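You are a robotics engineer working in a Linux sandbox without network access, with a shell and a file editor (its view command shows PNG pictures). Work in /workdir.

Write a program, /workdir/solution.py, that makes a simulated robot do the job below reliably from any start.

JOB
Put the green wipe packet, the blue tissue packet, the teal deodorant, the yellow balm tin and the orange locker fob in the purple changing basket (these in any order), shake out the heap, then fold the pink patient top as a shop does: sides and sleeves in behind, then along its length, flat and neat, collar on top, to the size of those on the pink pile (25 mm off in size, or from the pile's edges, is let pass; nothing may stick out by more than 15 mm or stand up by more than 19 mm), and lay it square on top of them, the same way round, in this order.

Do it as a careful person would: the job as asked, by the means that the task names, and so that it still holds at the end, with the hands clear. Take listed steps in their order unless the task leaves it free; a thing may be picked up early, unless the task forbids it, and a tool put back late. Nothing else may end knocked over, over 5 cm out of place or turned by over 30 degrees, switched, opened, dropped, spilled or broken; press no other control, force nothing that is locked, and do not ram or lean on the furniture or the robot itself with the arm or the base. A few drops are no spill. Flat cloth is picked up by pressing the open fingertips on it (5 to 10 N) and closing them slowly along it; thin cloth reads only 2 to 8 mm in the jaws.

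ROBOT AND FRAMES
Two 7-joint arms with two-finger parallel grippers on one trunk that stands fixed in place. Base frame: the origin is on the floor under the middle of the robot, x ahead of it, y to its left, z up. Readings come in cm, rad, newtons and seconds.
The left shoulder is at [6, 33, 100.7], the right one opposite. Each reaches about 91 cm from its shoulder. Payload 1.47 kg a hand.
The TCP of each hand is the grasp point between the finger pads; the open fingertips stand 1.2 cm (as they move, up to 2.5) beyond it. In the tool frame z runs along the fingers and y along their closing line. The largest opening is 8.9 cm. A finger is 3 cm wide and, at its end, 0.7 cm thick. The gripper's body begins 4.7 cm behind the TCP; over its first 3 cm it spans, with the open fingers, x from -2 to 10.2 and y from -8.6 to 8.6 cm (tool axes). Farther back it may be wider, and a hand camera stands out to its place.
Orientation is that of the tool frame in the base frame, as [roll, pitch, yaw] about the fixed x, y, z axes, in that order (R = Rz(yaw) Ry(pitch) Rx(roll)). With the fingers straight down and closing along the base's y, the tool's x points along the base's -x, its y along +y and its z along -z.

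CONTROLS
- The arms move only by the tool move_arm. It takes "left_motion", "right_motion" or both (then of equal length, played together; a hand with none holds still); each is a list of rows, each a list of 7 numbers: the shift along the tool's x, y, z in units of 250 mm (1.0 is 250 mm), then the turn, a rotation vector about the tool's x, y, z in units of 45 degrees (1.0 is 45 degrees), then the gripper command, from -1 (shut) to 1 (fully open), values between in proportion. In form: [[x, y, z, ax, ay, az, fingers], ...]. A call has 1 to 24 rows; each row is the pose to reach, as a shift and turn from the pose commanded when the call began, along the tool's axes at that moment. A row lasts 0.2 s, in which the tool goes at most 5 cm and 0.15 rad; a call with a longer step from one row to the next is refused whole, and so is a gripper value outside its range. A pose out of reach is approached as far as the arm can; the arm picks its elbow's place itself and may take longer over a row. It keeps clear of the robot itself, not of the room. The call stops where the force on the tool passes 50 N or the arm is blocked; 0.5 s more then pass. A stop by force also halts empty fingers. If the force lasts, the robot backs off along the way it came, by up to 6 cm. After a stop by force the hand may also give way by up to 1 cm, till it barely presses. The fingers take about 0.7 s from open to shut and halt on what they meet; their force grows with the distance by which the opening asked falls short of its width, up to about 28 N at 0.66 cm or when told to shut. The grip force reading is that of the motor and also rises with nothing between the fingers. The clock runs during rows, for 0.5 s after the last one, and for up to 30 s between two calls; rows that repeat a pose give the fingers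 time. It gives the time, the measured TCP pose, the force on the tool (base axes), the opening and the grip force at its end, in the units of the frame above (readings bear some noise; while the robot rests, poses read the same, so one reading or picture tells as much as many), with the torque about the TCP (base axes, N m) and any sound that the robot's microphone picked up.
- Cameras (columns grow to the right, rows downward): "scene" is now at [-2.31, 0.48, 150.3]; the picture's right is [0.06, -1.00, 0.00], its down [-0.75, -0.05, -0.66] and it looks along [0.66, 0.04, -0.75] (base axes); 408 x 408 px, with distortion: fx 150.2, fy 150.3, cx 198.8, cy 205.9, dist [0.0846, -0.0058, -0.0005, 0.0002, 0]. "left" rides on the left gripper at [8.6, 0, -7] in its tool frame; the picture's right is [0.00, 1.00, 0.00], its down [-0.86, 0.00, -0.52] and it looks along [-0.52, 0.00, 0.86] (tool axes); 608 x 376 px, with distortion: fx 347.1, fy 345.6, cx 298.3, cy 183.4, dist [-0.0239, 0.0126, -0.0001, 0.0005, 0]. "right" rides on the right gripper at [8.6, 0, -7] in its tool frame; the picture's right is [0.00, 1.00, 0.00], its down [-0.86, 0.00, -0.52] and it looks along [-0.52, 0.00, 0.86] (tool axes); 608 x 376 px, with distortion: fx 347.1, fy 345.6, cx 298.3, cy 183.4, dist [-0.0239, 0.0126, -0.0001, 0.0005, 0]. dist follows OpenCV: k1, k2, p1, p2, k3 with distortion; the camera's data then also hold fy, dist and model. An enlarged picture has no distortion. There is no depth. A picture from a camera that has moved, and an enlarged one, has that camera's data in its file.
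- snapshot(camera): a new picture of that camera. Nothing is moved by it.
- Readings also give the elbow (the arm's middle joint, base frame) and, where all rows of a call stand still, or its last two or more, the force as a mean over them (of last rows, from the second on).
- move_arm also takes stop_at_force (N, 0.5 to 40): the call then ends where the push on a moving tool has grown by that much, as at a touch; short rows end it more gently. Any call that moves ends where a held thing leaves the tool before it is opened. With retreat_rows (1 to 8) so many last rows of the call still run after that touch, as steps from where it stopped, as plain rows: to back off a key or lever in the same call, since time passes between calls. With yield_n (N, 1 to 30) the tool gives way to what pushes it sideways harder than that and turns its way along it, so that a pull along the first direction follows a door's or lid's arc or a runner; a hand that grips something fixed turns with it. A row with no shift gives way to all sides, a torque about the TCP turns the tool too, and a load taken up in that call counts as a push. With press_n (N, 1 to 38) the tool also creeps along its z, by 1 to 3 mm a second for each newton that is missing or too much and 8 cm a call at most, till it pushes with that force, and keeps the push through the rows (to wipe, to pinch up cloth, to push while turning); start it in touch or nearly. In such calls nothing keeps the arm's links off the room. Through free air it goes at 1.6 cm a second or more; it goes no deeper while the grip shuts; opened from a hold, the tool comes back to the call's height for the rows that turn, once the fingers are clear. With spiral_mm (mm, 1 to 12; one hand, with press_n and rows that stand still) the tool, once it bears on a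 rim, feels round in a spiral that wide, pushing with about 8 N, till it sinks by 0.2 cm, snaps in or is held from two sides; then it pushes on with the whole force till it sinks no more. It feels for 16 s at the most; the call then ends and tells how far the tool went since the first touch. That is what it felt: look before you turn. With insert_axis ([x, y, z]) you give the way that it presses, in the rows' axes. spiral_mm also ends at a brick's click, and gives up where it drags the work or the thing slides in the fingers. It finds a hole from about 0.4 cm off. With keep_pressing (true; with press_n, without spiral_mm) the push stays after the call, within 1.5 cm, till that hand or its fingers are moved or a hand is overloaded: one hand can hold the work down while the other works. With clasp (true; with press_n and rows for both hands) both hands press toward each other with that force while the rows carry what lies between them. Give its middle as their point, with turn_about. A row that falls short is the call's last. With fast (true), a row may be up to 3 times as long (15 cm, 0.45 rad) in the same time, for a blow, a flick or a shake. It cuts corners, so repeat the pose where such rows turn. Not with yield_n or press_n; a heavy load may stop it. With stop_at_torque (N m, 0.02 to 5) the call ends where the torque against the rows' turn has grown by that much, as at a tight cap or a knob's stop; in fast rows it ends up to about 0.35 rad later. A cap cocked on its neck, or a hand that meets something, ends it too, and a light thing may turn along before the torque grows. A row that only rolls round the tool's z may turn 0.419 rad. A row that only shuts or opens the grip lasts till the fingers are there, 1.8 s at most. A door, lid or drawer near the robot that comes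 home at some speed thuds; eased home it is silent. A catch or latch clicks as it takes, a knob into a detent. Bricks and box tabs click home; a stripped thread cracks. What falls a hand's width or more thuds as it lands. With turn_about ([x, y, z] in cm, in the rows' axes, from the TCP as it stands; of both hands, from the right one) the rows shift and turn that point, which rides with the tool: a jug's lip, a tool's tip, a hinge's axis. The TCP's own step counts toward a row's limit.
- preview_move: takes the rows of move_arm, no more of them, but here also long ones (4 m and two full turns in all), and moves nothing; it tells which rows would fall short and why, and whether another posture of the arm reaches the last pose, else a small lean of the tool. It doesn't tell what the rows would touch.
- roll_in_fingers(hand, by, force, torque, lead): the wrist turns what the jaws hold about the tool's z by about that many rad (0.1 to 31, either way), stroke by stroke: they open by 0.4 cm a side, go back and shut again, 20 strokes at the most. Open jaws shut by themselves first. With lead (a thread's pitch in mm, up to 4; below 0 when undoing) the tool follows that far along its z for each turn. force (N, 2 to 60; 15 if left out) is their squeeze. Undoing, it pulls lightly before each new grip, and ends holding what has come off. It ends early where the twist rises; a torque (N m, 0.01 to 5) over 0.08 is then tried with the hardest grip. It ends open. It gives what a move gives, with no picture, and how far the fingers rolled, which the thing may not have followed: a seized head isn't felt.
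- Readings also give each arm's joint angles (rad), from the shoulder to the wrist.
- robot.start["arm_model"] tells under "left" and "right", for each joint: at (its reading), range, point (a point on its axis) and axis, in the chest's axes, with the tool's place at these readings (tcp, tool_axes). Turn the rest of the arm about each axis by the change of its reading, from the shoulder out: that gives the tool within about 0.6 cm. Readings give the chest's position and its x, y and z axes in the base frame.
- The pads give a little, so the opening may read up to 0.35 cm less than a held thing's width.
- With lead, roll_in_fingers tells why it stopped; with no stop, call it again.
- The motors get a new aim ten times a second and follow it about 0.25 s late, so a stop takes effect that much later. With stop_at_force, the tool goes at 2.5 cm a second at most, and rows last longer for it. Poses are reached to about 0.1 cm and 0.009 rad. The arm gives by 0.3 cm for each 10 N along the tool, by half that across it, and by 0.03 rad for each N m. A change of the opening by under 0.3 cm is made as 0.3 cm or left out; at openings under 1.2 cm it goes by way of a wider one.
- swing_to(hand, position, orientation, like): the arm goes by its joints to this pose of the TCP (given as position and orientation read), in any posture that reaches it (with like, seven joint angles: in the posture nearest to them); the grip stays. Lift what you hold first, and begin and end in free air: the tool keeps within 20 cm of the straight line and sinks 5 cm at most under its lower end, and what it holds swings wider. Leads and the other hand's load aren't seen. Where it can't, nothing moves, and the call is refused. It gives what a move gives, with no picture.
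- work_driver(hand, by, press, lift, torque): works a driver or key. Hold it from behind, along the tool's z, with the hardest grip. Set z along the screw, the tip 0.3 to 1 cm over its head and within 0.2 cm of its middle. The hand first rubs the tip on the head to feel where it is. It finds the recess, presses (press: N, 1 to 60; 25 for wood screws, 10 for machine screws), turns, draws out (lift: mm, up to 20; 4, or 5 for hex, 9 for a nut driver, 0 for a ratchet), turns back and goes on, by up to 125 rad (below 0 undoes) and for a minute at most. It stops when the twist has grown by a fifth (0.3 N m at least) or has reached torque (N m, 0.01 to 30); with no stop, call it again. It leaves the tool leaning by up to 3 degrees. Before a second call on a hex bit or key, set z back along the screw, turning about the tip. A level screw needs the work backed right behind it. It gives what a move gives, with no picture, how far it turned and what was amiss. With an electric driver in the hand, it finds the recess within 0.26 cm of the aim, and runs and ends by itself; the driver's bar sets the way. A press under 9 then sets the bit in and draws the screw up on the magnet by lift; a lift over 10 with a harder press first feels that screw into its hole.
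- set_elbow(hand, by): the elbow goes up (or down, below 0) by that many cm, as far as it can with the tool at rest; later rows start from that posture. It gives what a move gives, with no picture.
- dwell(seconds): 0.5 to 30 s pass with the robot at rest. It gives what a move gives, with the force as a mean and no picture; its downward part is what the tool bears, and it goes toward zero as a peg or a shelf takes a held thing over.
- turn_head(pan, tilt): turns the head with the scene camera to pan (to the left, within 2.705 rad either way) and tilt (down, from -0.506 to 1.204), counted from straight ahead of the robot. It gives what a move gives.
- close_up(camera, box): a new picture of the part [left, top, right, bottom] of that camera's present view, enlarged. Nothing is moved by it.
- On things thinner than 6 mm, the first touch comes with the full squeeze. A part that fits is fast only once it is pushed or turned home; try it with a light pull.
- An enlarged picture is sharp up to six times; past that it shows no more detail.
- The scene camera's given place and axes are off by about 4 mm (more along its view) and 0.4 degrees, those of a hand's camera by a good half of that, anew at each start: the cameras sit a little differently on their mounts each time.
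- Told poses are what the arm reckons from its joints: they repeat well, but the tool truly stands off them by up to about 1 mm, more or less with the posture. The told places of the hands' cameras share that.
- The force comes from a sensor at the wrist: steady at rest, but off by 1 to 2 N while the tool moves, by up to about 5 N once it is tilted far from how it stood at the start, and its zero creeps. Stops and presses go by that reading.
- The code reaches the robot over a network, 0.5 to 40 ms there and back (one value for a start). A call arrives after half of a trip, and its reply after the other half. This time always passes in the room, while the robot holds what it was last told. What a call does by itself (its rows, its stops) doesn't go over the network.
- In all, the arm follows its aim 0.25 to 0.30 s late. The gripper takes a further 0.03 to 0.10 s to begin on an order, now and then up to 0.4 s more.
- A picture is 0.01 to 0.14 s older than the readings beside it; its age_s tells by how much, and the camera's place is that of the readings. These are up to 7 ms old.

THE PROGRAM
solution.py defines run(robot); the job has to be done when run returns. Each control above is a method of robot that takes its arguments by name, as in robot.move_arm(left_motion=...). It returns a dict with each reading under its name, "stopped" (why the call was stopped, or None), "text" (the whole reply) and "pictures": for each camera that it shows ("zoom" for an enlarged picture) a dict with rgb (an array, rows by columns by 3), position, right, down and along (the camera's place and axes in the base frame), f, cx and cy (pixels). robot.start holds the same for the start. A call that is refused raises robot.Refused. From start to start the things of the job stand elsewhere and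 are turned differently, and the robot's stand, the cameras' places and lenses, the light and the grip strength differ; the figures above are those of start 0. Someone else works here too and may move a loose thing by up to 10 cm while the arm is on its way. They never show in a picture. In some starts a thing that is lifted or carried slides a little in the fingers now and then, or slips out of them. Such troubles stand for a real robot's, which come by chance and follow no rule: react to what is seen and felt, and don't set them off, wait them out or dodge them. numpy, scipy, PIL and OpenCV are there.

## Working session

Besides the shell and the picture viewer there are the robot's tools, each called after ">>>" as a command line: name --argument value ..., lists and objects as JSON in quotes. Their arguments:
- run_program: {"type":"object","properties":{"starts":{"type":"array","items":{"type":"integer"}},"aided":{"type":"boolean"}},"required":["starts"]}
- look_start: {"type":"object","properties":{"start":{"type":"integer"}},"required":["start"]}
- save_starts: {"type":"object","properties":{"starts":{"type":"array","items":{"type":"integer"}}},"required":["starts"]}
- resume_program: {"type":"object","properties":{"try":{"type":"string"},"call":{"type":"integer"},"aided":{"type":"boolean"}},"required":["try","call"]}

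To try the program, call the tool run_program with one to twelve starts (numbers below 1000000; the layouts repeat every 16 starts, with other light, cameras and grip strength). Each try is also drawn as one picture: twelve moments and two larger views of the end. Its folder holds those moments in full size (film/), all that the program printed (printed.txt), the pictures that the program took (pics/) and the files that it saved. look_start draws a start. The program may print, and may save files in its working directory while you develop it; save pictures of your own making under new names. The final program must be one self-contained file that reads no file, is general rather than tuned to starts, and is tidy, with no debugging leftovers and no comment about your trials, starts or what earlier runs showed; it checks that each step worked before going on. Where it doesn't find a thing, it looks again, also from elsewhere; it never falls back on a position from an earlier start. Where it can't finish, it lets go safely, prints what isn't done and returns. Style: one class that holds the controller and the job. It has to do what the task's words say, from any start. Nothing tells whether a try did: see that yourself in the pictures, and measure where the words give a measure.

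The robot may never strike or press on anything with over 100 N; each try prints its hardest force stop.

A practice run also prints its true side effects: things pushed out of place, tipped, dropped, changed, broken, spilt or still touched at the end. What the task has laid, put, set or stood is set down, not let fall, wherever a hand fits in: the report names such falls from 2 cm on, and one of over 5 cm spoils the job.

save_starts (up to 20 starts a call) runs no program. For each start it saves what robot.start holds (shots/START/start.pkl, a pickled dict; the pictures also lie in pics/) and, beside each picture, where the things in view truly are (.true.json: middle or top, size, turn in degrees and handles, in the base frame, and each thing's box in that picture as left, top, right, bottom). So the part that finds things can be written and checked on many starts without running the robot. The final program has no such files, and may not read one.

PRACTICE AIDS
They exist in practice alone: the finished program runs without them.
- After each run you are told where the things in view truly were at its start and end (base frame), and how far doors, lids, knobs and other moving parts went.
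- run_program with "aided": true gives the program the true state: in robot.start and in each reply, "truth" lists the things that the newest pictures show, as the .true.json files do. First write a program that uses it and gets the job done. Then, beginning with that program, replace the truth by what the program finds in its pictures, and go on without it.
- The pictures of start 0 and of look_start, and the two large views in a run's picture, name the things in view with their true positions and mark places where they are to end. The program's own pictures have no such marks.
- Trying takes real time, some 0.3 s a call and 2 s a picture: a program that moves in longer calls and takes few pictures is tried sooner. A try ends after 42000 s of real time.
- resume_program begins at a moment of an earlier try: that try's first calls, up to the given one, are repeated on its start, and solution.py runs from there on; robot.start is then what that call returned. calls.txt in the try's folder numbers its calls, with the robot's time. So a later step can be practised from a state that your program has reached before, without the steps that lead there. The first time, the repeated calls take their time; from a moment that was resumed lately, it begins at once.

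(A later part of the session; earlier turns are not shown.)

```bash
cd /workdir && sed -n 889,1080p solution.py
```

```text
        self.straighten(*SIDE, beyond=0.3)
        neck = self.look_at_neck(guess + (4, -4), guess, 90, 105)[0]
        self.pinch_folds(90, left=(self.shoulder(neck), 0, -1.5 * LEFT), right=((*hem, PILE_TOP), 0, 2 * LEFT))
        self.note_fold("left")
        self.go(self.line(72, y + 2, 92, 90), self.line(72, y + 4, 124, 90))
        self.hang_side()

    def fold_sides(self):
        """Lays the hanging top down so that both sides and sleeves end under it; gives where its length is to be folded."""
        crease = max(self.tray_edge(56), self.tray_edge(76)) + 8.5
        y = crease + LENGTH - 5.5 - self.fold["left"]
        nearest = {"left": 43, "right": max(43, self.pile[0][0] - 29)}  # the hem's corner must not be drawn off the pile
        self.go(self.line(76, y, 124, 90), self.line(74, y, TABLE + 45, 90),
                {hand: self.line(x, y, TABLE + 26, 90, 10)[hand] for hand, x in nearest.items()},
                self.line(55, y, TABLE + 24, 90, 10), self.lying((72.5, 74), y, 2.5), step=3.5)
        for _ in range(3):  # drawing the upper fold away rolls the lower one after it by half as much
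            self.check(*SIDE)
            spots = self.spread((46, 72), (crease - 4, crease + 32))
            lacks = []
            for station in (crease + 26, crease + 1):
                far = np.interp(station, *np.array([self.tip("right"), self.tip("left")]).T[1::-1]) + 1.8
                lacks.append(STRIP - far + self.edge(spots, np.array([70, station]), -AHEAD)[0])
            pulls = {"left": lacks[0] - 1.1, "right": 1.5 * lacks[1] - 0.5 * lacks[0] - 1.0}
            if max(pulls.values()) < 0.6:
                break
            self.go({hand: self.holding(hand, self.tip(hand) + (min(max(1.8 * pull, 0), 82 - self.tip(hand)[0]), 0, 0), 90)
                     for hand, pull in pulls.items()}, step=2)
        self.go({hand: (self.place(hand) - (0, 0.8 * side, 0.8), None) for hand, side in SIDE.items()})
        self.go(*self.letting_go(*SIDE, jaws=3.0, back=10), self.aside(*SIDE))
        return crease

    def find_crease(self, about):
        """Checks the folded strip; gives the middle, heading and length of the crease that folds it to the pile's size."""
        self.straighten(*SIDE, beyond=0.3)
        picture, spots = self.look_at_cloth("left", (68, about + 17), 110)
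        y = np.percentile(spots[:, 1], 99.8) - LENGTH + 0.9
        stations = np.arange(2, 31, 4)
        near, far = np.array([[self.edge(spots, np.array([68, y + along]), way)[0] for along in stations] for way in (-AHEAD, AHEAD)])
        slope, x = np.polyfit(stations, (near + far) / 2, 1)
        front = self.neckline(picture, ((x + 0.5 + 30 * slope, y + LENGTH - 2.7), np.pi / 2), TABLE + 0.5)
        if front < 0.55 or abs(far - near - STRIP - 0.8).max() > 2.2:
            raise RuntimeError("the sides are not folded in neatly")
        return np.array([x, y, TABLE]), -np.degrees(np.arctan(slope)), np.mean((far - near)[:2])

    def take_crease(self, middle, heading, length):
        """Pinches the crease through both of the strip's flaps and peels it off the table."""
        (x, y, _), reach = middle, (length / 2 - 6.3) * self.way(heading)
        self.go(self.at("left", (48, y + 16, 96), least=20))
        lean = self.lean("right", middle + reach + 3 * UP, 12, 62.5)
        self.slant = {"left": max(lean + 18, 36), "right": lean}  # the left hand ducks under the right arm
        self.pinch_folds(heading, 7.5, together=True,
                         left=(middle - reach, self.slant["left"], -0.6 * AHEAD), right=(middle + reach, lean, 0.3 * AHEAD))
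        self.note_fold("right")
        self.fold = {hand: along + 0.25 * np.sign(along) for hand, along in self.fold.items()}
        self.go(self.crease_at(x, y + 4, TABLE + 7, heading), self.crease_at(x - 2, y + 14, TABLE + 22, -10),
                self.crease_at(x - 5, y + 17, TABLE + 38, -35), step=3)
        self.check(*SIDE)

    def crease_at(self, x, y, z, heading, least=0):
        """A leg that brings the crease's middle there. The hands only pitch about the crease, as far as their reach asks."""
        leg = {}
        for hand, along in self.fold.items():
            for pitch in range(least, 76):
                turn = Rotation.from_euler("ZX", [heading, pitch], degrees=True).as_matrix() @ self.tool(0, self.slant[hand])
                point = (x, y, z) + along * self.way(heading) - FINGER * turn[:, 2]
                leg[hand] = point, turn
                if self.wrist_distance(hand, point, turn) < 63.3:
                    break
        return leg

    def over_pile(self, ahead, height):
        """A leg that holds the crease square to the pile, that far past its near edge and that high over it."""
        return self.crease_at(*self.on_pile((ahead - LENGTH / 2, -0.25, PILE_TOP + height)), np.degrees(self.pile[1]) - 90, 20)

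    def collar_is_home(self):
        """Whether the head sees the neck of the top lying as far ahead as it should on the pile."""
        picture = self.zoom(self.on_pile([(-22, -20, TABLE), (26, 20, TABLE), (-22, 20, TABLE), (26, -20, TABLE)]))
        neck = 10 + 0.1 * self.shows(picture, self.on_pile(self.level_grid((10, 26), (-3, 3), PILE_TOP, 0.1)), "pink").sum(0).mean()
        return neck > 16.2

    def lay_on_pile(self):
        """Swings the hanging top out past the pile's far edge, and draws it back until its crease meets the near one."""
        spare = 1.2 * (REACH + 0.5 - np.linalg.norm(self.over_pile(*max(SWING))["left"][0] - SHOULDER["left"]))
        for farther in np.minimum((0, 2.5, 4), spare):
            self.go(self.over_pile(SWING[0][0] + farther, SWING[0][1]), rest=3, step=3.5)
            self.straighten(*SIDE, beyond=0.3)
            self.go(*[self.over_pile(ahead + farther, height) for ahead, height in SWING[1:]], step=14.8)
            self.go(self.over_pile(7, 9), self.over_pile(3.3, 2.3), step=2.5)
            self.check(*SIDE)
            if self.collar_is_home():
                break
        self.go(*self.letting_go(*SIDE, jaws=3.0, back=4))
        self.go(self.shifted(16 * UP, *SIDE), self.aside(*SIDE))
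        self.straighten(*SIDE, beyond=0.3)

    def pat(self):
        """Pats the folds along both sides and the crease flat."""
        def touch(spot, height):
            tip = self.on_pile((*spot, PILE_TOP + height))
            turn = self.tool(np.degrees(self.pile[1]), self.lean("right", self.on_pile((*spot, PILE_TOP + 8)), 0, 62.5))
            return {"right": (tip - FINGER * turn[:, 2], turn, 2.0)}

        spots = [(along, side * (12 + along / 40)) for side in (1, -1) for along in (6, 1.5, -3, -7.5, -12, -16)]
        for spot in spots + [(-16.2, across) for across in (-6, 0, 6)]:
            if not self.go(*[touch(spot, height) for height in (5.3, 2, 0.6, 0.6, 5.3)]):
                self.go(touch(spot, 5.3))

    def grain(self, picture, height, blur):
        """How much lighter than its surroundings each spot of the top on the pile is, if it lies that high over the pile."""
        grid = self.on_pile(self.level_grid((-15, 13), (-11, 11), PILE_TOP + height, 0.15))
        light = np.nan_to_num(self.sample(picture, grid)[..., 2])
        return light - cv2.GaussianBlur(light, (0, 0), blur)

    def lies_flat(self, *pictures):
        """Whether the top shows no shadow of a pleat, and no lump where its weave is matched between two pictures."""
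        shadow = -np.percentile(cv2.GaussianBlur(self.grain(pictures[0], 2, 9), (0, 0), 2), 1)
        heights, matches = np.arange(0, 6, 0.15), []
        for height in heights:
            one, other = (np.clip(self.grain(picture, height, 4), -0.08, 0.08) for picture in pictures)
            both, first, second = (cv2.GaussianBlur(product, (0, 0), 6) for product in (one * other, one ** 2, other ** 2))
            matches.append(both / np.sqrt(first * second + 1e-12))
        surface = heights[np.argmax(matches, 0)]
        lump = np.mean((surface > np.median(surface) + 1.8) & (np.max(matches, 0) > 0.55))
        return shadow < 0.13 and lump < 0.015

    def lies_square(self):
        """Whether the top lies on the pile face up, flat, and of its size within its edges."""
        picture = self.look_down("right", self.pile[0], 120)
        self.go(self.shifted((0, -12, 0), "right"))
        flat = self.lies_flat(picture, self.snapshot("right"))
        front = self.neckline(picture, (self.on_pile((16.5, 0)), self.pile[1]), PILE_TOP + 1)
        local = self.level_grid((-30, 30), (-26, 26), PILE_TOP + 1, 0.2)
        parts = self.patches(self.shows(picture, self.on_pile(local), "pink"))
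        spots, size = local[parts[0]][:, :2], np.array([LENGTH, WIDTH])
        return flat and front > 0.55 and (abs(spots) < size / 2 + 3.2).all() and (np.ptp(spots, axis=0) < size + 4).all()

    def fold_top(self):
        self.lay_out(self.take_hem())
        face_up = self.take_side()
        self.turn_side(self.tray_edge(70) + 14)
        if not face_up:
            self.turn_over()
        self.take_crease(*self.find_crease(self.fold_sides()))
        self.lay_on_pile()
        self.pat()
        if not self.lies_square():
            raise RuntimeError("the top does not lie square on the pile")

    # ---- The job

    def stack_top(self):
        """Folds the top onto the pile, starting over after a mishap; tells if that worked."""
        for _ in range(10):
            try:
                self.fold_top()
                return True
            except (RuntimeError, self.robot.Refused) as trouble:
                print(f"Mishap after {self.reply['time']:.0f} s: {trouble}.")
                if self.reply["time"] > PATIENCE:
                    break
        return False

    def clear_hands(self):
        """Lays down what the hands still hold and takes them away."""
        holding = [hand for hand in SIDE if self.holds(hand)]
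        if holding:
            legs = self.apart(min(self.span(), 30), 72, self.tray_edge(70) + 25, TABLE + 7)
            self.go({hand: legs[hand] for hand in holding}, step=3.5)
            self.go(*self.letting_go(*holding))
        self.go(self.parked(*SIDE))

    def work(self):
        missing, stacked = list(ITEMS), False
        try:
            self.get_ready()
            self.survey()
            missing = self.fill_basket()
            self.go(self.parked("left"))
            self.survey()
            stacked = self.stack_top()
        except (LookupError, self.robot.Refused) as trouble:
            print(f"Stopped: {trouble}.")
        self.clear_hands()
        for name in missing:
            print(f"Not done: the {name} is not in the basket.")
        if not stacked:
            print("Not done: the top is not folded on the pile.")


def run(robot):
    Job(robot).work()
```

```bash
cd /workdir && tail -c 200 src/p0.py | cat -A | tail -4; head -3 src/p1.py; cat dev/build.py
```

```text
        for hand in SIDE:$
            self.swing(hand, *self.parked(hand)[hand][:2])$
        self.reply = self.robot.turn_head(pan=0.15, tilt=0.6)$
        self.scene = self.snapshot("scene")$
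    # ---- Seeing

    @staticmethod
#!/usr/bin/env python3
# usage: build.py [--final] [extra dev files...]   joins src/p*.py into solution.py
import sys, glob, re, py_compile
args = sys.argv[1:]; final = '--final' in args; args = [a for a in args if a != '--final']
parts = [open(f).read() for f in sorted(glob.glob('/workdir/src/p*.py'))]
text = ''.join(parts).replace('#CONSTANTS\n', open('/workdir/src/constants.txt').read())
if final: text = ''.join(l for l in text.splitlines(True) if not l.rstrip().endswith('#D'))
for a in args: text += '\n' + open('/workdir/dev/' + a).read()
open('/workdir/solution.py', 'w').write(text); py_compile.compile('/workdir/solution.py', doraise=True); print(len(text.splitlines()), 'lines')
```

```bash
cd /workdir && echo "" >> src/p0.py && python3 dev/build.py --final && grep -n -B2 "# ----" solution.py | head -40 && cp solution.py dev/final_033.py
```

```text
1080 lines
62-        self.fold, self.slant = {}, {}
63-
64:    # ---- Moving
--
202-        self.scene = self.snapshot("scene")
203-
204:    # ---- Seeing
--
430-                self.head_error = error.as_matrix()
431-
432:    # ---- The toiletries
--
525-        return missing
526-
527:    # ---- Handling cloth
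--
631-                return
632-
633:    # ---- Shaking the heap out
--
789-        raise RuntimeError("the top does not lie flat")
790-
791:    # ---- Folding
--
1036-            raise RuntimeError("the top does not lie square on the pile")
1037-
1038:    # ---- The job
```

>>> run_program --starts '[800,801,802,803,804,805,806,807,808,809,810,811]' --aided false

```text
start 800: the program ran to its end; ended at 699 s after 355 calls; force stops 0; side effects: none; picture: runs/033_start800/film.png
truly, at the start (base frame, cm): green wipe packet middle [56.7, 31.9, 75.4], turned -4.0 degrees; blue tissue packet middle [56.2, 24.5, 75.5], turned -4.0 degrees; teal deodorant middle [55.7, 17.5, 77.5], turned -94.0 degrees; yellow balm tin middle [55.3, 11.1, 75.5], turned -94.0 degrees; orange locker fob middle [54.8, 4.7, 75.2], turned -94.0 degrees; pink patient top middle [80.2, 14.3, 78.4], its own corners (two of the hem, then the upper outer ends) [[70.8, 13.4, 74.4], [81.2, 16.1, 74.2], [72.1, 1.7, 75.2], [73.3, 20.2, 74.1]], the middle of its top edge [91.1, 11.1, 74.5], 12% lying open; toiletries tray middle [55.8, 18.5, 74.4], turned -94.0 degrees
truly, at the end (base frame, cm): green wipe packet middle [67.8, 47.7, 75.4], turned -20.0 degrees; cubicle basket top [66.6, 53.0, 74.4], turned -111.0 degrees; blue tissue packet middle [71.1, 55.7, 75.5], turned -21.0 degrees; teal deodorant middle [64.6, 59.5, 77.5], turned -115.0 degrees; yellow balm tin middle [60.8, 49.0, 75.5], turned -119.0 degrees; orange locker fob middle [62.7, 54.0, 75.2], turned -110.0 degrees; pink patient top middle [71.5, -31.8, 79.7], its own corners (two of the hem, then the upper outer ends) [[84.4, -29.9, 78.9], [83.4, -40.6, 78.7], [77.7, -30.7, 81.1], [79.3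, -33.5, 79.4]], the middle of its top edge [91.3, -33.1, 78.5], 29% lying open; purple changing basket middle [66.6, 53.0, 76.5], turned -111.0 degrees
Mishap after 415 s: the sides are not folded in neatly.

start 801: the program ran to its end; ended at 509 s after 274 calls; force stops 0; side effects: none; picture: runs/033_start801/film.png
truly, at the start (base frame, cm): green wipe packet middle [55.1, 42.6, 75.4], turned 0.0 degrees; cubicle basket top [64.2, 63.2, 74.4], turned -84.0 degrees; blue tissue packet middle [55.1, 35.1, 75.5], turned 0.0 degrees; teal deodorant middle [55.0, 28.1, 77.5], turned -90.0 degrees; yellow balm tin middle [55.0, 21.7, 75.5], turned -90.0 degrees; orange locker fob middle [54.9, 15.3, 75.2], turned -90.0 degrees; pink patient top middle [81.8, 19.8, 78.4], its own corners (two of the hem, then the upper outer ends) [[91.2, 20.6, 74.4], [80.8, 17.9, 74.2], [89.9, 32.3, 75.2], [88.7, 13.8, 74.1]], the middle of its top edge [70.9, 22.9, 74.5], 12% lying open; toiletries tray middle [55.0, 29.1, 74.4], turned -90.0 degrees; purple changing basket middle [64.2, 63.2, 76.5], turned -84.0 degrees
truly, at the end (base frame, cm): green wipe packet middle [67.7, 59.0, 75.4], turned 7.0 degrees; cubicle basket top [64.2, 63.2, 74.4], turned -84.0 degrees; blue tissue packet middle [67.0, 67.7, 75.5], turned 6.0 degrees; teal deodorant middle [59.3, 68.2, 77.5], turned -85.0 degrees; yellow balm tin middle [61.0, 57.3, 75.5], turned -84.0 degrees; orange locker fob middle [60.5, 62.4, 75.2], turned -84.0 degrees; pink patient top middle [69.8, -18.2, 79.5], its own corners (two of the hem, then the upper outer ends) [[81.0, -14.1, 78.8], [85.7, -23.2, 79.0], [79.0, -22.1, 79.6], [78.2, -16.3, 79.4]], the middle of its top edge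 [91.0, -15.8, 78.5], 31% lying open; purple changing basket middle [64.2, 63.2, 76.5], turned -84.0 degrees
truly, parts that move: disinfectant spray trigger turns from 0 (shut) to 22 (open) degrees: -0 at the start, -0 to -0 on the way, -0 at the end

start 802: the program ran to its end; ended at 419 s after 222 calls; force stops 0; side effects: none; picture: runs/033_start802/film.png
truly, at the start (base frame, cm): green wipe packet middle [55.7, 38.7, 75.4], turned 2.0 degrees; cubicle basket top [62.0, 57.6, 74.4], turned -96.0 degrees; blue tissue packet middle [56.0, 31.2, 75.5], turned 2.0 degrees; teal deodorant middle [56.3, 24.2, 77.5], turned -88.0 degrees; yellow balm tin middle [56.6, 17.8, 75.5], turned -88.0 degrees; orange locker fob middle [56.8, 11.4, 75.2], turned -88.0 degrees; pink patient top middle [80.2, 19.3, 78.4], its own corners (two of the hem, then the upper outer ends) [[70.8, 18.4, 74.4], [81.2, 21.1, 74.2], [72.1, 6.7, 75.2], [73.3, 25.2, 74.1]], the middle of its top edge [91.1, 16.1, 74.5], 12% lying open; toiletries tray middle [56.3, 25.2, 74.4], turned -88.0 degrees; purple changing basket middle [62.0, 57.6, 76.5], turned -96.0 degrees; folded pink top middle [70.3, -24.7, 77.3], turned -88.0 degrees; folded pink top middle [70.9, -25.2, 75.4], turned -90.0 degrees; linen tray middle [71.1, -25.1, 74.4], turned -89.0 degrees
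truly, at the end (base frame, cm): green wipe packet middle [64.5, 52.8, 75.4], turned -6.0 degrees; cubicle basket top [62.0, 57.6, 74.4], turned -96.0 degrees; blue tissue packet middle [65.6, 61.6, 75.5], turned -7.0 degrees; teal deodorant middle [58.0, 63.8, 77.5], turned -94.0 degrees; yellow balm tin middle [57.5, 52.6, 75.5], turned -93.0 degrees; orange locker fob middle [58.1, 57.8, 75.2], turned -96.0 degrees; pink patient top middle [69.3, -25.4, 79.4], its own corners (two of the hem, then the upper outer ends) [[85.9, -11.9, 79.4], [82.9, -30.8, 80.4], [79.9, -25.9, 78.9], [75.5, -20.6, 78.8]], the middle of its top edge [86.5, -25.4, 78.5], 30% lying open; purple changing basket middle [62.0, 57.6, 76.5], turned -96.0 degrees

start 803: the program ran to its end; ended at 472 s after 241 calls; force stops 0; side effects: none; picture: runs/033_start803/film.png
truly, at the start (base frame, cm): green wipe packet middle [56.9, 38.1, 75.4], turned 1.0 degrees; cubicle basket top [57.5, 54.8, 74.4], turned -90.0 degrees; blue tissue packet middle [57.0, 30.6, 75.5], turned 1.0 degrees; teal deodorant middle [57.1, 23.6, 77.5], turned -89.0 degrees; yellow balm tin middle [57.3, 17.2, 75.5], turned -89.0 degrees; orange locker fob middle [57.4, 10.8, 75.2], turned -89.0 degrees; pink patient top middle [80.2, 19.3, 78.4], its own corners (two of the hem, then the upper outer ends) [[70.8, 18.4, 74.4], [81.2, 21.1, 74.2], [72.1, 6.7, 75.2], [73.3, 25.2, 74.1]], the middle of its top edge [91.1, 16.1, 74.5], 12% lying open; purple changing basket middle [57.5, 54.8, 76.5], turned -90.0 degrees; toiletries tray middle [57.1, 24.6, 74.4], turned -89.0 degrees; folded pink top middle [71.0, -23.1, 77.3], turned -92.0 degrees; folded pink top middle [71.6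, -23.7, 75.4], turned -95.0 degrees; linen tray middle [71.8, -23.6, 74.4], turned -94.0 degrees
truly, at the end (base frame, cm): green wipe packet middle [60.4, 50.5, 75.4], turned 0.0 degrees; cubicle basket top [57.5, 54.8, 74.4], turned -90.0 degrees; blue tissue packet middle [60.6, 59.2, 75.5], turned 0.0 degrees; teal deodorant middle [52.9, 60.7, 77.5], turned -90.0 degrees; yellow balm tin middle [53.5, 49.5, 75.5], turned -87.0 degrees; orange locker fob middle [53.9, 54.7, 75.2], turned -90.0 degrees; pink patient top middle [69.8, -22.4, 79.6], its own corners (two of the hem, then the upper outer ends) [[85.7, -16.5, 78.8], [84.4, -29.0, 78.6], [78.1, -22.8, 80.0], [78.5, -19.8, 79.2]], the middle of its top edge [87.4, -24.8, 78.5], 28% lying open; purple changing basket middle [57.5, 54.8, 76.5], turned -90.0 degrees
Mishap after 165 s: the top is not in the fingers.

start 804: the program ran to its end; ended at 533 s after 274 calls; force stops 0; side effects: none; picture: runs/033_start804/film.png
truly, at the start (base frame, cm): green wipe packet middle [60.1, 36.7, 75.4], turned -9.0 degrees; cubicle basket top [66.9, 54.1, 74.4], turned -93.0 degrees; blue tissue packet middle [58.9, 29.3, 75.5], turned -9.0 degrees; teal deodorant middle [57.8, 22.4, 77.5], turned -99.0 degrees; yellow balm tin middle [56.8, 16.1, 75.5], turned -99.0 degrees; orange locker fob middle [55.9, 9.8, 75.2], turned -99.0 degrees; pink patient top middle [81.8, 14.8, 78.4], its own corners (two of the hem, then the upper outer ends) [[91.2, 15.6, 74.4], [80.8, 12.9, 74.2], [89.9, 27.3, 75.2], [88.7, 8.8, 74.1]], the middle of its top edge [70.9, 17.9, 74.5], 12% lying open; toiletries tray middle [58.0, 23.4, 74.4], turned -99.0 degrees; folded pink top middle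 [72.2, -25.4, 77.3], turned -85.0 degrees; folded pink top middle [72.9, -25.8, 75.4], turned -87.0 degrees; linen tray middle [73.1, -25.7, 74.4], turned -86.0 degrees
truly, at the end (base frame, cm): green wipe packet middle [69.6, 49.6, 75.4], turned -3.0 degrees; cubicle basket top [66.9, 54.1, 74.4], turned -93.0 degrees; blue tissue packet middle [70.0, 58.3, 75.5], turned -2.0 degrees; teal deodorant middle [62.5, 60.1, 77.5], turned -102.0 degrees; yellow balm tin middle [62.6, 48.8, 75.5], turned -102.0 degrees; orange locker fob middle [62.8, 54.0, 75.2], turned -93.0 degrees; pink patient top middle [71.7, -25.3, 79.5], its own corners (two of the hem, then the upper outer ends) [[88.6, -13.7, 78.7], [87.5, -30.5, 79.5], [77.8, -22.7, 80.5], [78.7, -22.5, 78.9]], the middle of its top edge [89.3, -24.6, 78.5], 28% lying open; purple changing basket middle [66.9, 54.1, 76.5], turned -93.0 degrees
truly, parts that move: disinfectant spray trigger turns from 0 (shut) to 22 (open) degrees: -0 at the start, -0 to -0 on the way, -0 at the end

start 805: the program ran to its end; ended at 406 s after 217 calls; force stops 0; side effects: none; picture: runs/033_start805/film.png
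truly, at the start (base frame, cm): green wipe packet middle [55.2, 32.8, 75.4], turned 1.0 degrees; blue tissue packet middle [55.3, 25.3, 75.5], turned 1.0 degrees; teal deodorant middle [55.5, 18.3, 77.5], turned -89.0 degrees; yellow balm tin middle [55.6, 11.9, 75.5], turned -89.0 degrees; orange locker fob middle [55.7, 5.5, 75.2], turned -89.0 degrees; pink patient top middle [80.2, 14.3, 78.4], its own corners (two of the hem, then the upper outer ends) [[70.8, 13.4, 74.4], [81.2, 16.1, 74.2], [72.1, 1.7, 75.2], [73.3, 20.2, 74.1]], the middle of its top edge [91.1, 11.1, 74.5], 12% lying open; toiletries tray middle [55.4, 19.3, 74.4], turned -89.0 degrees; folded pink top middle [75.0, -28.3, 77.3], turned -93.0 degrees
truly, at the end (base frame, cm): green wipe packet middle [72.0, 45.8, 75.4], turned -10.0 degrees; cubicle basket top [69.9, 50.6, 74.4], turned -100.0 degrees; blue tissue packet middle [73.6, 54.5, 75.5], turned -10.0 degrees; teal deodorant middle [66.5, 57.0, 77.5], turned -98.0 degrees; yellow balm tin middle [65.2, 45.9, 75.5], turned -98.0 degrees; orange locker fob middle [66.0, 51.1, 75.2], turned -100.0 degrees; pink patient top middle [75.4, -27.4, 79.5], its own corners (two of the hem, then the upper outer ends) [[88.1, -15.2, 78.4], [88.8, -38.2, 78.7], [85.9, -27.8, 80.3], [81.2, -24.0, 79.5]], the middle of its top edge [93.9, -30.4, 78.3], 31% lying open; purple changing basket middle [69.9, 50.6, 76.5], turned -100.0 degrees

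start 806: the program ran to its end; ended at 425 s after 229 calls; force stops 0; side effects: none; picture: runs/033_start806/film.png
truly, at the start (base frame, cm): green wipe packet middle [59.4, 33.0, 75.4], turned -9.0 degrees; cubicle basket top [60.1, 53.4, 74.4], turned -90.0 degrees; blue tissue packet middle [58.3, 25.6, 75.5], turned -9.0 degrees; teal deodorant middle [57.2, 18.7, 77.5], turned -99.0 degrees; yellow balm tin middle [56.2, 12.4, 75.5], turned -99.0 degrees; orange locker fob middle [55.2, 6.0, 75.2], turned -99.0 degrees; pink patient top middle [80.2, 14.3, 78.4], its own corners (two of the hem, then the upper outer ends) [[70.8, 13.4, 74.4], [81.2, 16.1, 74.2], [72.1, 1.7, 75.2], [73.3, 20.2, 74.1]], the middle of its top edge [91.1, 11.1, 74.5], 12% lying open; toiletries tray middle [57.3, 19.7, 74.4], turned -99.0 degrees; folded pink top middle [71.6, -29.7, 77.3], turned -84.0 degrees
truly, at the end (base frame, cm): green wipe packet middle [63.1, 48.7, 75.4], turned 0.0 degrees; cubicle basket top [60.1, 53.4, 74.4], turned -90.0 degrees; blue tissue packet middle [63.1, 57.6, 75.5], turned 0.0 degrees; teal deodorant middle [55.9, 59.0, 77.5], turned -100.0 degrees; yellow balm tin middle [56.3, 47.8, 75.5], turned -101.0 degrees; orange locker fob middle [56.2, 53.1, 75.2], turned -90.0 degrees; pink patient top middle [70.1, -29.0, 79.5], its own corners (two of the hem, then the upper outer ends) [[83.6, -21.6, 80.3], [85.2, -35.1, 79.5], [79.3, -27.1, 79.7], [76.1, -29.1, 79.0]], the middle of its top edge [88.4, -28.5, 78.5], 29% lying open; purple changing basket middle [60.1, 53.4, 76.5], turned -90.0 degrees

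start 807: the program ran to its end; ended at 492 s after 251 calls; force stops 0; side effects: none; picture: runs/033_start807/film.png
truly, at the start (base frame, cm): green wipe packet middle [59.3, 32.5, 75.4], turned -7.0 degrees; cubicle basket top [67.9, 52.1, 74.4], turned -94.0 degrees; blue tissue packet middle [58.4, 25.0, 75.5], turned -7.0 degrees; teal deodorant middle [57.5, 18.1, 77.5], turned -97.0 degrees; yellow balm tin middle [56.7, 11.8, 75.5], turned -97.0 degrees; orange locker fob middle [55.9, 5.4, 75.2], turned -97.0 degrees; pink patient top middle [81.8, 9.8, 78.4], its own corners (two of the hem, then the upper outer ends) [[91.2, 10.6, 74.4], [80.8, 7.9, 74.2], [89.9, 22.3, 75.2], [88.7, 3.8, 74.1]], the middle of its top edge [70.9, 12.9, 74.5], 12% lying open; toiletries tray middle [57.6, 19.1, 74.4], turned -97.0 degrees
truly, at the end (base frame, cm): green wipe packet middle [70.5, 47.2, 75.4], turned -4.0 degrees; cubicle basket top [67.9, 52.1, 74.4], turned -94.0 degrees; blue tissue packet middle [71.0, 56.1, 75.5], turned -3.0 degrees; teal deodorant middle [63.7, 57.9, 77.5], turned -101.0 degrees; yellow balm tin middle [63.6, 46.7, 75.5], turned -101.0 degrees; orange locker fob middle [64.0, 51.9, 75.2], turned -94.0 degrees; pink patient top middle [73.8, -29.9, 79.5], its own corners (two of the hem, then the upper outer ends) [[91.0, -20.6, 78.9], [89.2, -38.2, 78.9], [80.3, -26.0, 79.4], [79.9, -32.3, 78.9]], the middle of its top edge [91.7, -32.7, 78.5], 28% lying open; purple changing basket middle [67.9, 52.1, 76.5], turned -94.0 degrees
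truly, parts that move: disinfectant spray trigger turns from 0 (shut) to 22 (open) degrees: -0 at the start, -0 to -0 on the way, -0 at the end

start 808: the program ran to its end; ended at 386 s after 216 calls; force stops 0; side effects: none; picture: runs/033_start808/film.png
truly, at the start (base frame, cm): green wipe packet middle [57.2, 31.8, 75.4], turned -2.0 degrees; cubicle basket top [59.0, 48.3, 74.4], turned -91.0 degrees; blue tissue packet middle [56.9, 24.3, 75.5], turned -2.0 degrees; teal deodorant middle [56.6, 17.3, 77.5], turned -92.0 degrees; yellow balm tin middle [56.3, 10.9, 75.5], turned -92.0 degrees; orange locker fob middle [56.1, 4.5, 75.2], turned -92.0 degrees; pink patient top middle [80.2, 14.3, 78.4], its own corners (two of the hem, then the upper outer ends) [[70.8, 13.4, 74.4], [81.2, 16.1, 74.2], [72.1, 1.7, 75.2], [73.3, 20.2, 74.1]], the middle of its top edge [91.1, 11.1, 74.5], 12% lying open; toiletries tray middle [56.7, 18.3, 74.4], turned -92.0 degrees; purple changing basket middle [59.0, 48.3, 76.5], turned -91.0 degrees
truly, at the end (base frame, cm): green wipe packet middle [62.0, 43.9, 75.4], turned -2.0 degrees; cubicle basket top [59.0, 48.3, 74.4], turned -91.0 degrees; blue tissue packet middle [62.0, 52.6, 75.5], turned -1.0 degrees; teal deodorant middle [54.8, 54.1, 77.5], turned -94.0 degrees; yellow balm tin middle [55.0, 43.0, 75.5], turned -94.0 degrees; orange locker fob middle [55.2, 48.2, 75.2], turned -91.0 degrees; pink patient top middle [70.7, -30.7, 79.6], its own corners (two of the hem, then the upper outer ends) [[86.8, -25.4, 78.7], [82.8, -40.4, 78.8], [79.3, -28.4, 79.5], [76.3, -30.2, 79.6]], the middle of its top edge [89.0, -31.1, 78.5], 28% lying open; purple changing basket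 middle [59.0, 48.3, 76.5], turned -91.0 degrees

start 809: the program ran to its end; ended at 1453 s after 684 calls; force stops 0; side effects: none; picture: runs/033_start809/film.png
truly, at the start (base frame, cm): green wipe packet middle [56.3, 33.7, 75.4], turned -4.0 degrees; cubicle basket top [64.9, 53.2, 74.4], turned -61.0 degrees; blue tissue packet middle [55.9, 26.2, 75.5], turned -4.0 degrees; teal deodorant middle [55.4, 19.2, 77.5], turned -94.0 degrees; yellow balm tin middle [55.0, 12.8, 75.5], turned -94.0 degrees; orange locker fob middle [54.6, 6.4, 75.2], turned -94.0 degrees; pink patient top middle [80.2, 14.3, 78.4], its own corners (two of the hem, then the upper outer ends) [[70.8, 13.4, 74.4], [81.2, 16.1, 74.2], [72.1, 1.7, 75.2], [73.3, 20.2, 74.1]], the middle of its top edge [91.1, 11.1, 74.5], 12% lying open; toiletries tray middle [55.5, 20.2, 74.4], turned -94.0 degrees; folded pink top middle [72.4, -30.4, 77.3], turned -92.0 degrees; folded pink top middle [73.0, -30.9, 75.4], turned -95.0 degrees; linen tray middle [73.2, -30.8, 74.4], turned -93.0 degrees
truly, at the end (base frame, cm): green wipe packet middle [69.5, 50.7, 75.4], turned 30.0 degrees; cubicle basket top [64.9, 53.2, 74.4], turned -61.0 degrees; blue tissue packet middle [65.3, 58.5, 75.5], turned 30.0 degrees; teal deodorant middle [58.2, 55.9, 77.5], turned -69.0 degrees; yellow balm tin middle [64.2, 46.5, 75.5], turned -63.0 degrees; orange locker fob middle [61.6, 51.1, 75.2], turned -60.0 degrees; pink patient top middle [69.6, -29.3, 79.6], its own corners (two of the hem, then the upper outer ends) [[82.8, -22.5, 78.7], [84.0, -38.3, 79.7], [77.1, -26.6, 80.0], [77.9, -32.5, 78.8]], the middle of its top edge [88.0, -30.4, 78.5], 28% lying open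; purple changing basket middle [64.9, 53.2, 76.5], turned -61.0 degrees
Mishap after 342 s: the sides are not folded in neatly.
Mishap after 463 s: the top is not in the fingers.
Mishap after 874 s: the top does not lie square on the pile.
Mishap after 929 s: the top is not in the fingers.

start 810: the program ran to its end; ended at 429 s after 229 calls; force stops 0; side effects: none; picture: runs/033_start810/film.png
truly, at the start (base frame, cm): green wipe packet middle [58.5, 44.1, 75.4], turned 0.0 degrees; cubicle basket top [68.2, 61.7, 74.4], turned -99.0 degrees; blue tissue packet middle [58.5, 36.6, 75.5], turned 0.0 degrees; teal deodorant middle [58.5, 29.6, 77.5], turned -90.0 degrees; yellow balm tin middle [58.5, 23.2, 75.5], turned -90.0 degrees; orange locker fob middle [58.5, 16.8, 75.2], turned -90.0 degrees; pink patient top middle [80.2, 24.3, 78.4], its own corners (two of the hem, then the upper outer ends) [[70.8, 23.4, 74.4], [81.2, 26.1, 74.2], [72.1, 11.7, 75.2], [73.3, 30.2, 74.1]], the middle of its top edge [91.1, 21.1, 74.5], 12% lying open; toiletries tray middle [58.5, 30.6, 74.4], turned -90.0 degrees; folded pink top middle [74.2, -21.5, 77.3], turned -88.0 degrees; folded pink top middle [74.8, -22.1, 75.4], turned -90.0 degrees; linen tray middle [75.0, -21.9, 74.4], turned -89.0 degrees
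truly, at the end (base frame, cm): green wipe packet middle [70.3, 57.1, 75.4], turned -9.0 degrees; cubicle basket top [68.2, 61.7, 74.4], turned -99.0 degrees; blue tissue packet middle [71.8, 65.6, 75.5], turned -9.0 degrees; teal deodorant middle [64.1, 68.1, 77.5], turned -95.0 degrees; yellow balm tin middle [63.4, 57.1, 75.5], turned -99.0 degrees; orange locker fob middle [64.3, 62.5, 75.2], turned -99.0 degrees; pink patient top middle [73.4, -20.4, 79.5], its own corners (two of the hem, then the upper outer ends) [[86.9, -15.4, 79.5], [88.2, -26.7, 79.5], [80.7, -18.2, 80.1], [81.8, -18.4, 79.3]], the middle of its top edge [91.8, -21.5, 78.5], 29% lying open; purple changing basket middle [68.2, 61.7, 76.5], turned -99.0 degrees
truly, parts that move: disinfectant spray trigger turns from 0 (shut) to 22 (open) degrees: -0 at the start, -0 to -0 on the way, -0 at the end

start 811: the program ran to its end; ended at 461 s after 236 calls; force stops 0; side effects: none; picture: runs/033_start811/film.png
truly, at the start (base frame, cm): green wipe packet middle [54.7, 37.1, 75.4], turned 0.0 degrees; cubicle basket top [60.2, 58.8, 74.4], turned -96.0 degrees; blue tissue packet middle [54.7, 29.6, 75.5], turned 0.0 degrees; teal deodorant middle [54.8, 22.6, 77.5], turned -90.0 degrees; yellow balm tin middle [54.8, 16.2, 75.5], turned -90.0 degrees; orange locker fob middle [54.8, 9.8, 75.2], turned -90.0 degrees; pink patient top middle [80.2, 19.3, 78.4], its own corners (two of the hem, then the upper outer ends) [[70.8, 18.4, 74.4], [81.2, 21.1, 74.2], [72.1, 6.7, 75.2], [73.3, 25.2, 74.1]], the middle of its top edge [91.1, 16.1, 74.5], 12% lying open; toiletries tray middle [54.8, 23.6, 74.4], turned -90.0 degrees; purple changing basket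 middle [60.2, 58.8, 76.5], turned -96.0 degrees
truly, at the end (base frame, cm): green wipe packet middle [62.7, 54.1, 75.4], turned -6.0 degrees; cubicle basket top [60.2, 58.8, 74.4], turned -96.0 degrees; blue tissue packet middle [63.7, 62.9, 75.5], turned -6.0 degrees; teal deodorant middle [56.3, 65.0, 77.5], turned -88.0 degrees; yellow balm tin middle [55.8, 53.8, 75.5], turned -95.0 degrees; orange locker fob middle [56.3, 59.1, 75.2], turned -96.0 degrees; pink patient top middle [74.5, -24.2, 79.4], its own corners (two of the hem, then the upper outer ends) [[87.9, -18.0, 80.1], [91.0, -27.8, 78.9], [83.9, -22.3, 80.5], [82.7, -19.3, 79.1]], the middle of its top edge [92.0, -22.5, 78.5], 28% lying open; purple changing basket middle [60.2, 58.8, 76.5], turned -96.0 degrees
```

```bash
cd /workdir && ls runs/033_start800 runs/033_start800/film && ls runs/033_start800/pics | tail -8 && cat dev/top2.py && cat dev/stereo.py && cat dev/off.py
```

```text
runs/033_start800:
calls.txt
film
film.png
pics
printed.txt
solution.py

runs/033_start800/film:
00_0s.png
01_19s.png
02_59s.png
03_85s.png
04_109s.png
05_159s.png
06_208s.png
07_293s.png
08_367s.png
09_460s.png
10_633s.png
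11_699s.png
368_left.json
368_left.png
378_zoom.json
378_zoom.png
400_right.json
400_right.png
402_right.json
402_right.png
# usage: top2.py RUN... : first right-hand picture of each view pair, rectified in the pile's frame
import sys; ARGS=sys.argv[1:]; __name__='x'
exec(open('/workdir/dev/necks.py').read())
ims=[]
for a in ARGS:
  for RUN in sorted(glob.glob(f'/workdir/runs/{a}*')):
    idx=index(RUN); S=state(idx); j=job(); j.table_tint={'right':0,'left':0,'scene':0}
    if not S: continue
    c,ang=np.array(S['pile'][0]),S['pile'][1]
    for i,v in list(enumerate(e for e in range(len(idx)) if idx[e]['line'].startswith('== views')))[:2]:
            d=[e for e in idx[v:] if 'file' in e and '_right' in e['file']][0]
            p=pic(j,d['file']); g=j.level_grid((-25,25),(-21,21),79.2,0.1); g=np.dstack([g[...,:2]@j.turned(ang).T+c,g[...,2]])
            im=np.ascontiguousarray(cv2.remap(cv2.imread(d['file']),j.project(p,g).astype(np.float32),None,cv2.INTER_LINEAR)[::-1,::-1])
            px=lambda q:(int((21-q[1])*10),int((25-q[0])*10))
            for m,col in((0,(0,255,0)),(2.5,(0,255,255))): cv2.rectangle(im,px((18.6+m,14.3+m)),px((-18.6-m,-14.3-m)),col,1)
            T=d.get('truth'); loc=lambda q:(np.array(q[:2])-c)@j.turned(ang)
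            if T:
              for q in T['own_corners'][:2]: cv2.circle(im,px(loc(q)),3,(255,0,0),-1)
              for q in T['own_corners'][2:]: cv2.circle(im,px(loc(q)),3,(255,255,0),-1)
              for q in T['corners']: cv2.circle(im,px(loc(q)),3,(0,0,255),-1)
              cv2.putText(im,f"{os.path.basename(RUN)} #{d['n']} top {T['top_z']}",(3,13),0,0.5,(0,0,0),1)
              print(os.path.basename(RUN),d['n'],'top',T['top_z'],'corners',[loc(q).round(1).tolist()+[q[2]] for q in T['corners']],'neck',loc(T['neck']))
            ims.append(im)
n=min(4,len(ims))
while len(ims)%n: ims.append(ims[0]*0)
cv2.imwrite('/tmp/t.png',np.vstack([np.hstack(ims[i:i+n]) for i in range(0,len(ims),n)]))
# usage: stereo.py RUN... : height maps from the last pairs of right-hand pictures
import sys; ARGS=sys.argv[1:]; __name__='x'
exec(open('/workdir/dev/necks.py').read())
def heights(j,files,c,ang,pitch=0.15):
    g0=j.level_grid((-24,24),(-20,20),0,pitch); xy=g0[...,:2]@j.turned(ang).T+c; P=[pic(j,f) for f in files]
    L=[np.log(cv2.GaussianBlur(cv2.imread(f).astype(np.float32).mean(2),(0,0),0.7)+4) for f in files]; L=[np.clip(l-cv2.GaussianBlur(l,(0,0),4),-.08,.08) for l in L]
    zs=np.arange(74,85,0.15); sc=[]
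    for z in zs:
        g=np.dstack([xy,np.full(xy.shape[:2],z)]); a,b=[cv2.remap(l,j.project(p,g).astype(np.float32),None,cv2.INTER_LINEAR) for l,p in zip(L,P)]
        B=lambda v:cv2.GaussianBlur(v,(0,0),4.5); sc.append(B(a*b)/np.sqrt(B(a*a)*B(b*b)+1e-12))
    sc=np.array(sc); H=zs[sc.argmax(0)]; g=np.dstack([xy,H])
    ims=[cv2.remap(cv2.imread(f),j.project(p,g).astype(np.float32),None,cv2.INTER_LINEAR) for f,p in zip(files,P)]
    pink=np.all([im[...,2].astype(int)>im[...,1].astype(int)+25 for im in ims],0)&(sc.max(0)>0.45)
    return g0,H,pink,ims[0]
if True:
  out=[]
  for a in ARGS:
   for RUN in sorted(glob.glob(f'/workdir/runs/{a}*')):
    idx=index(RUN); S=state(idx); j=job(); j.table_tint={'right':0,'left':0,'scene':0}
    for i,d in enumerate(idx):
        if d['line'].startswith('== views'):
            ds=[e for e in idx[i:] if 'file' in e and '_right' in e['file']][:2]
            g0,H,pink,im=heights(j,[e['file'] for e in ds],np.array(S['pile'][0]),S['pile'][1])
            v=cv2.applyColorMap(np.clip((H-78.3)/4.5*255,0,255).astype(np.uint8),cv2.COLORMAP_JET); v[~pink]=im[~pink]//2
            v=cv2.resize(np.ascontiguousarray(v[::-1,::-1]),None,fx=1.5,fy=1.5); px=lambda q:(int((20-q[1])*10),int((24-q[0])*10))
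            cv2.rectangle(v,px((18.6,14.3)),px((-18.6,-14.3)),(255,255,255),1)
            h=H[pink]-78.3; msg=f"{os.path.basename(RUN)} med {np.median(h):.1f} p90 {np.percentile(h,90):.1f} p99 {np.percentile(h,99):.1f} top {ds[0].get('truth',{}).get('top_z',0)-78.3:.1f}"
            cv2.putText(v,msg,(3,13),0,0.42,(255,255,255),1); print(msg); out.append(v)
  n=min(4,len(out))
  while len(out)%n: out.append(out[0]*0)
  cv2.imwrite('/tmp/t.png',np.vstack([np.hstack(out[i:i+n]) for i in range(0,len(out),n)]))
import sys, importlib.util, subprocess, json, glob, os, re, ast, pickle
sys.path.insert(0,'/workdir/dev')
from util import *
np.set_printoptions(precision=2,suppress=True,linewidth=220)
parts=''.join(open(f).read() for f in sorted(glob.glob('/workdir/src/p*.py'))).replace('#CONSTANTS\n', open('/workdir/src/constants.txt').read())
exec(compile(parts,'job','exec'))
def job():
    j=Job.__new__(Job); j.table_tint={}; j.head_error=np.eye(3); return j
def pic(j,f):
    cam='left' if 'left' in f else 'right' if 'right' in f else 'scene'
    return j.develop(loadpic(f),cam)
def layout(s):
    T={}
    for f in glob.glob(f'/workdir/shots/{s%16}/pics/*.true.json'):
        for t in json.load(open(f))['things']: T.setdefault(t['name'],t)
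    return T
```

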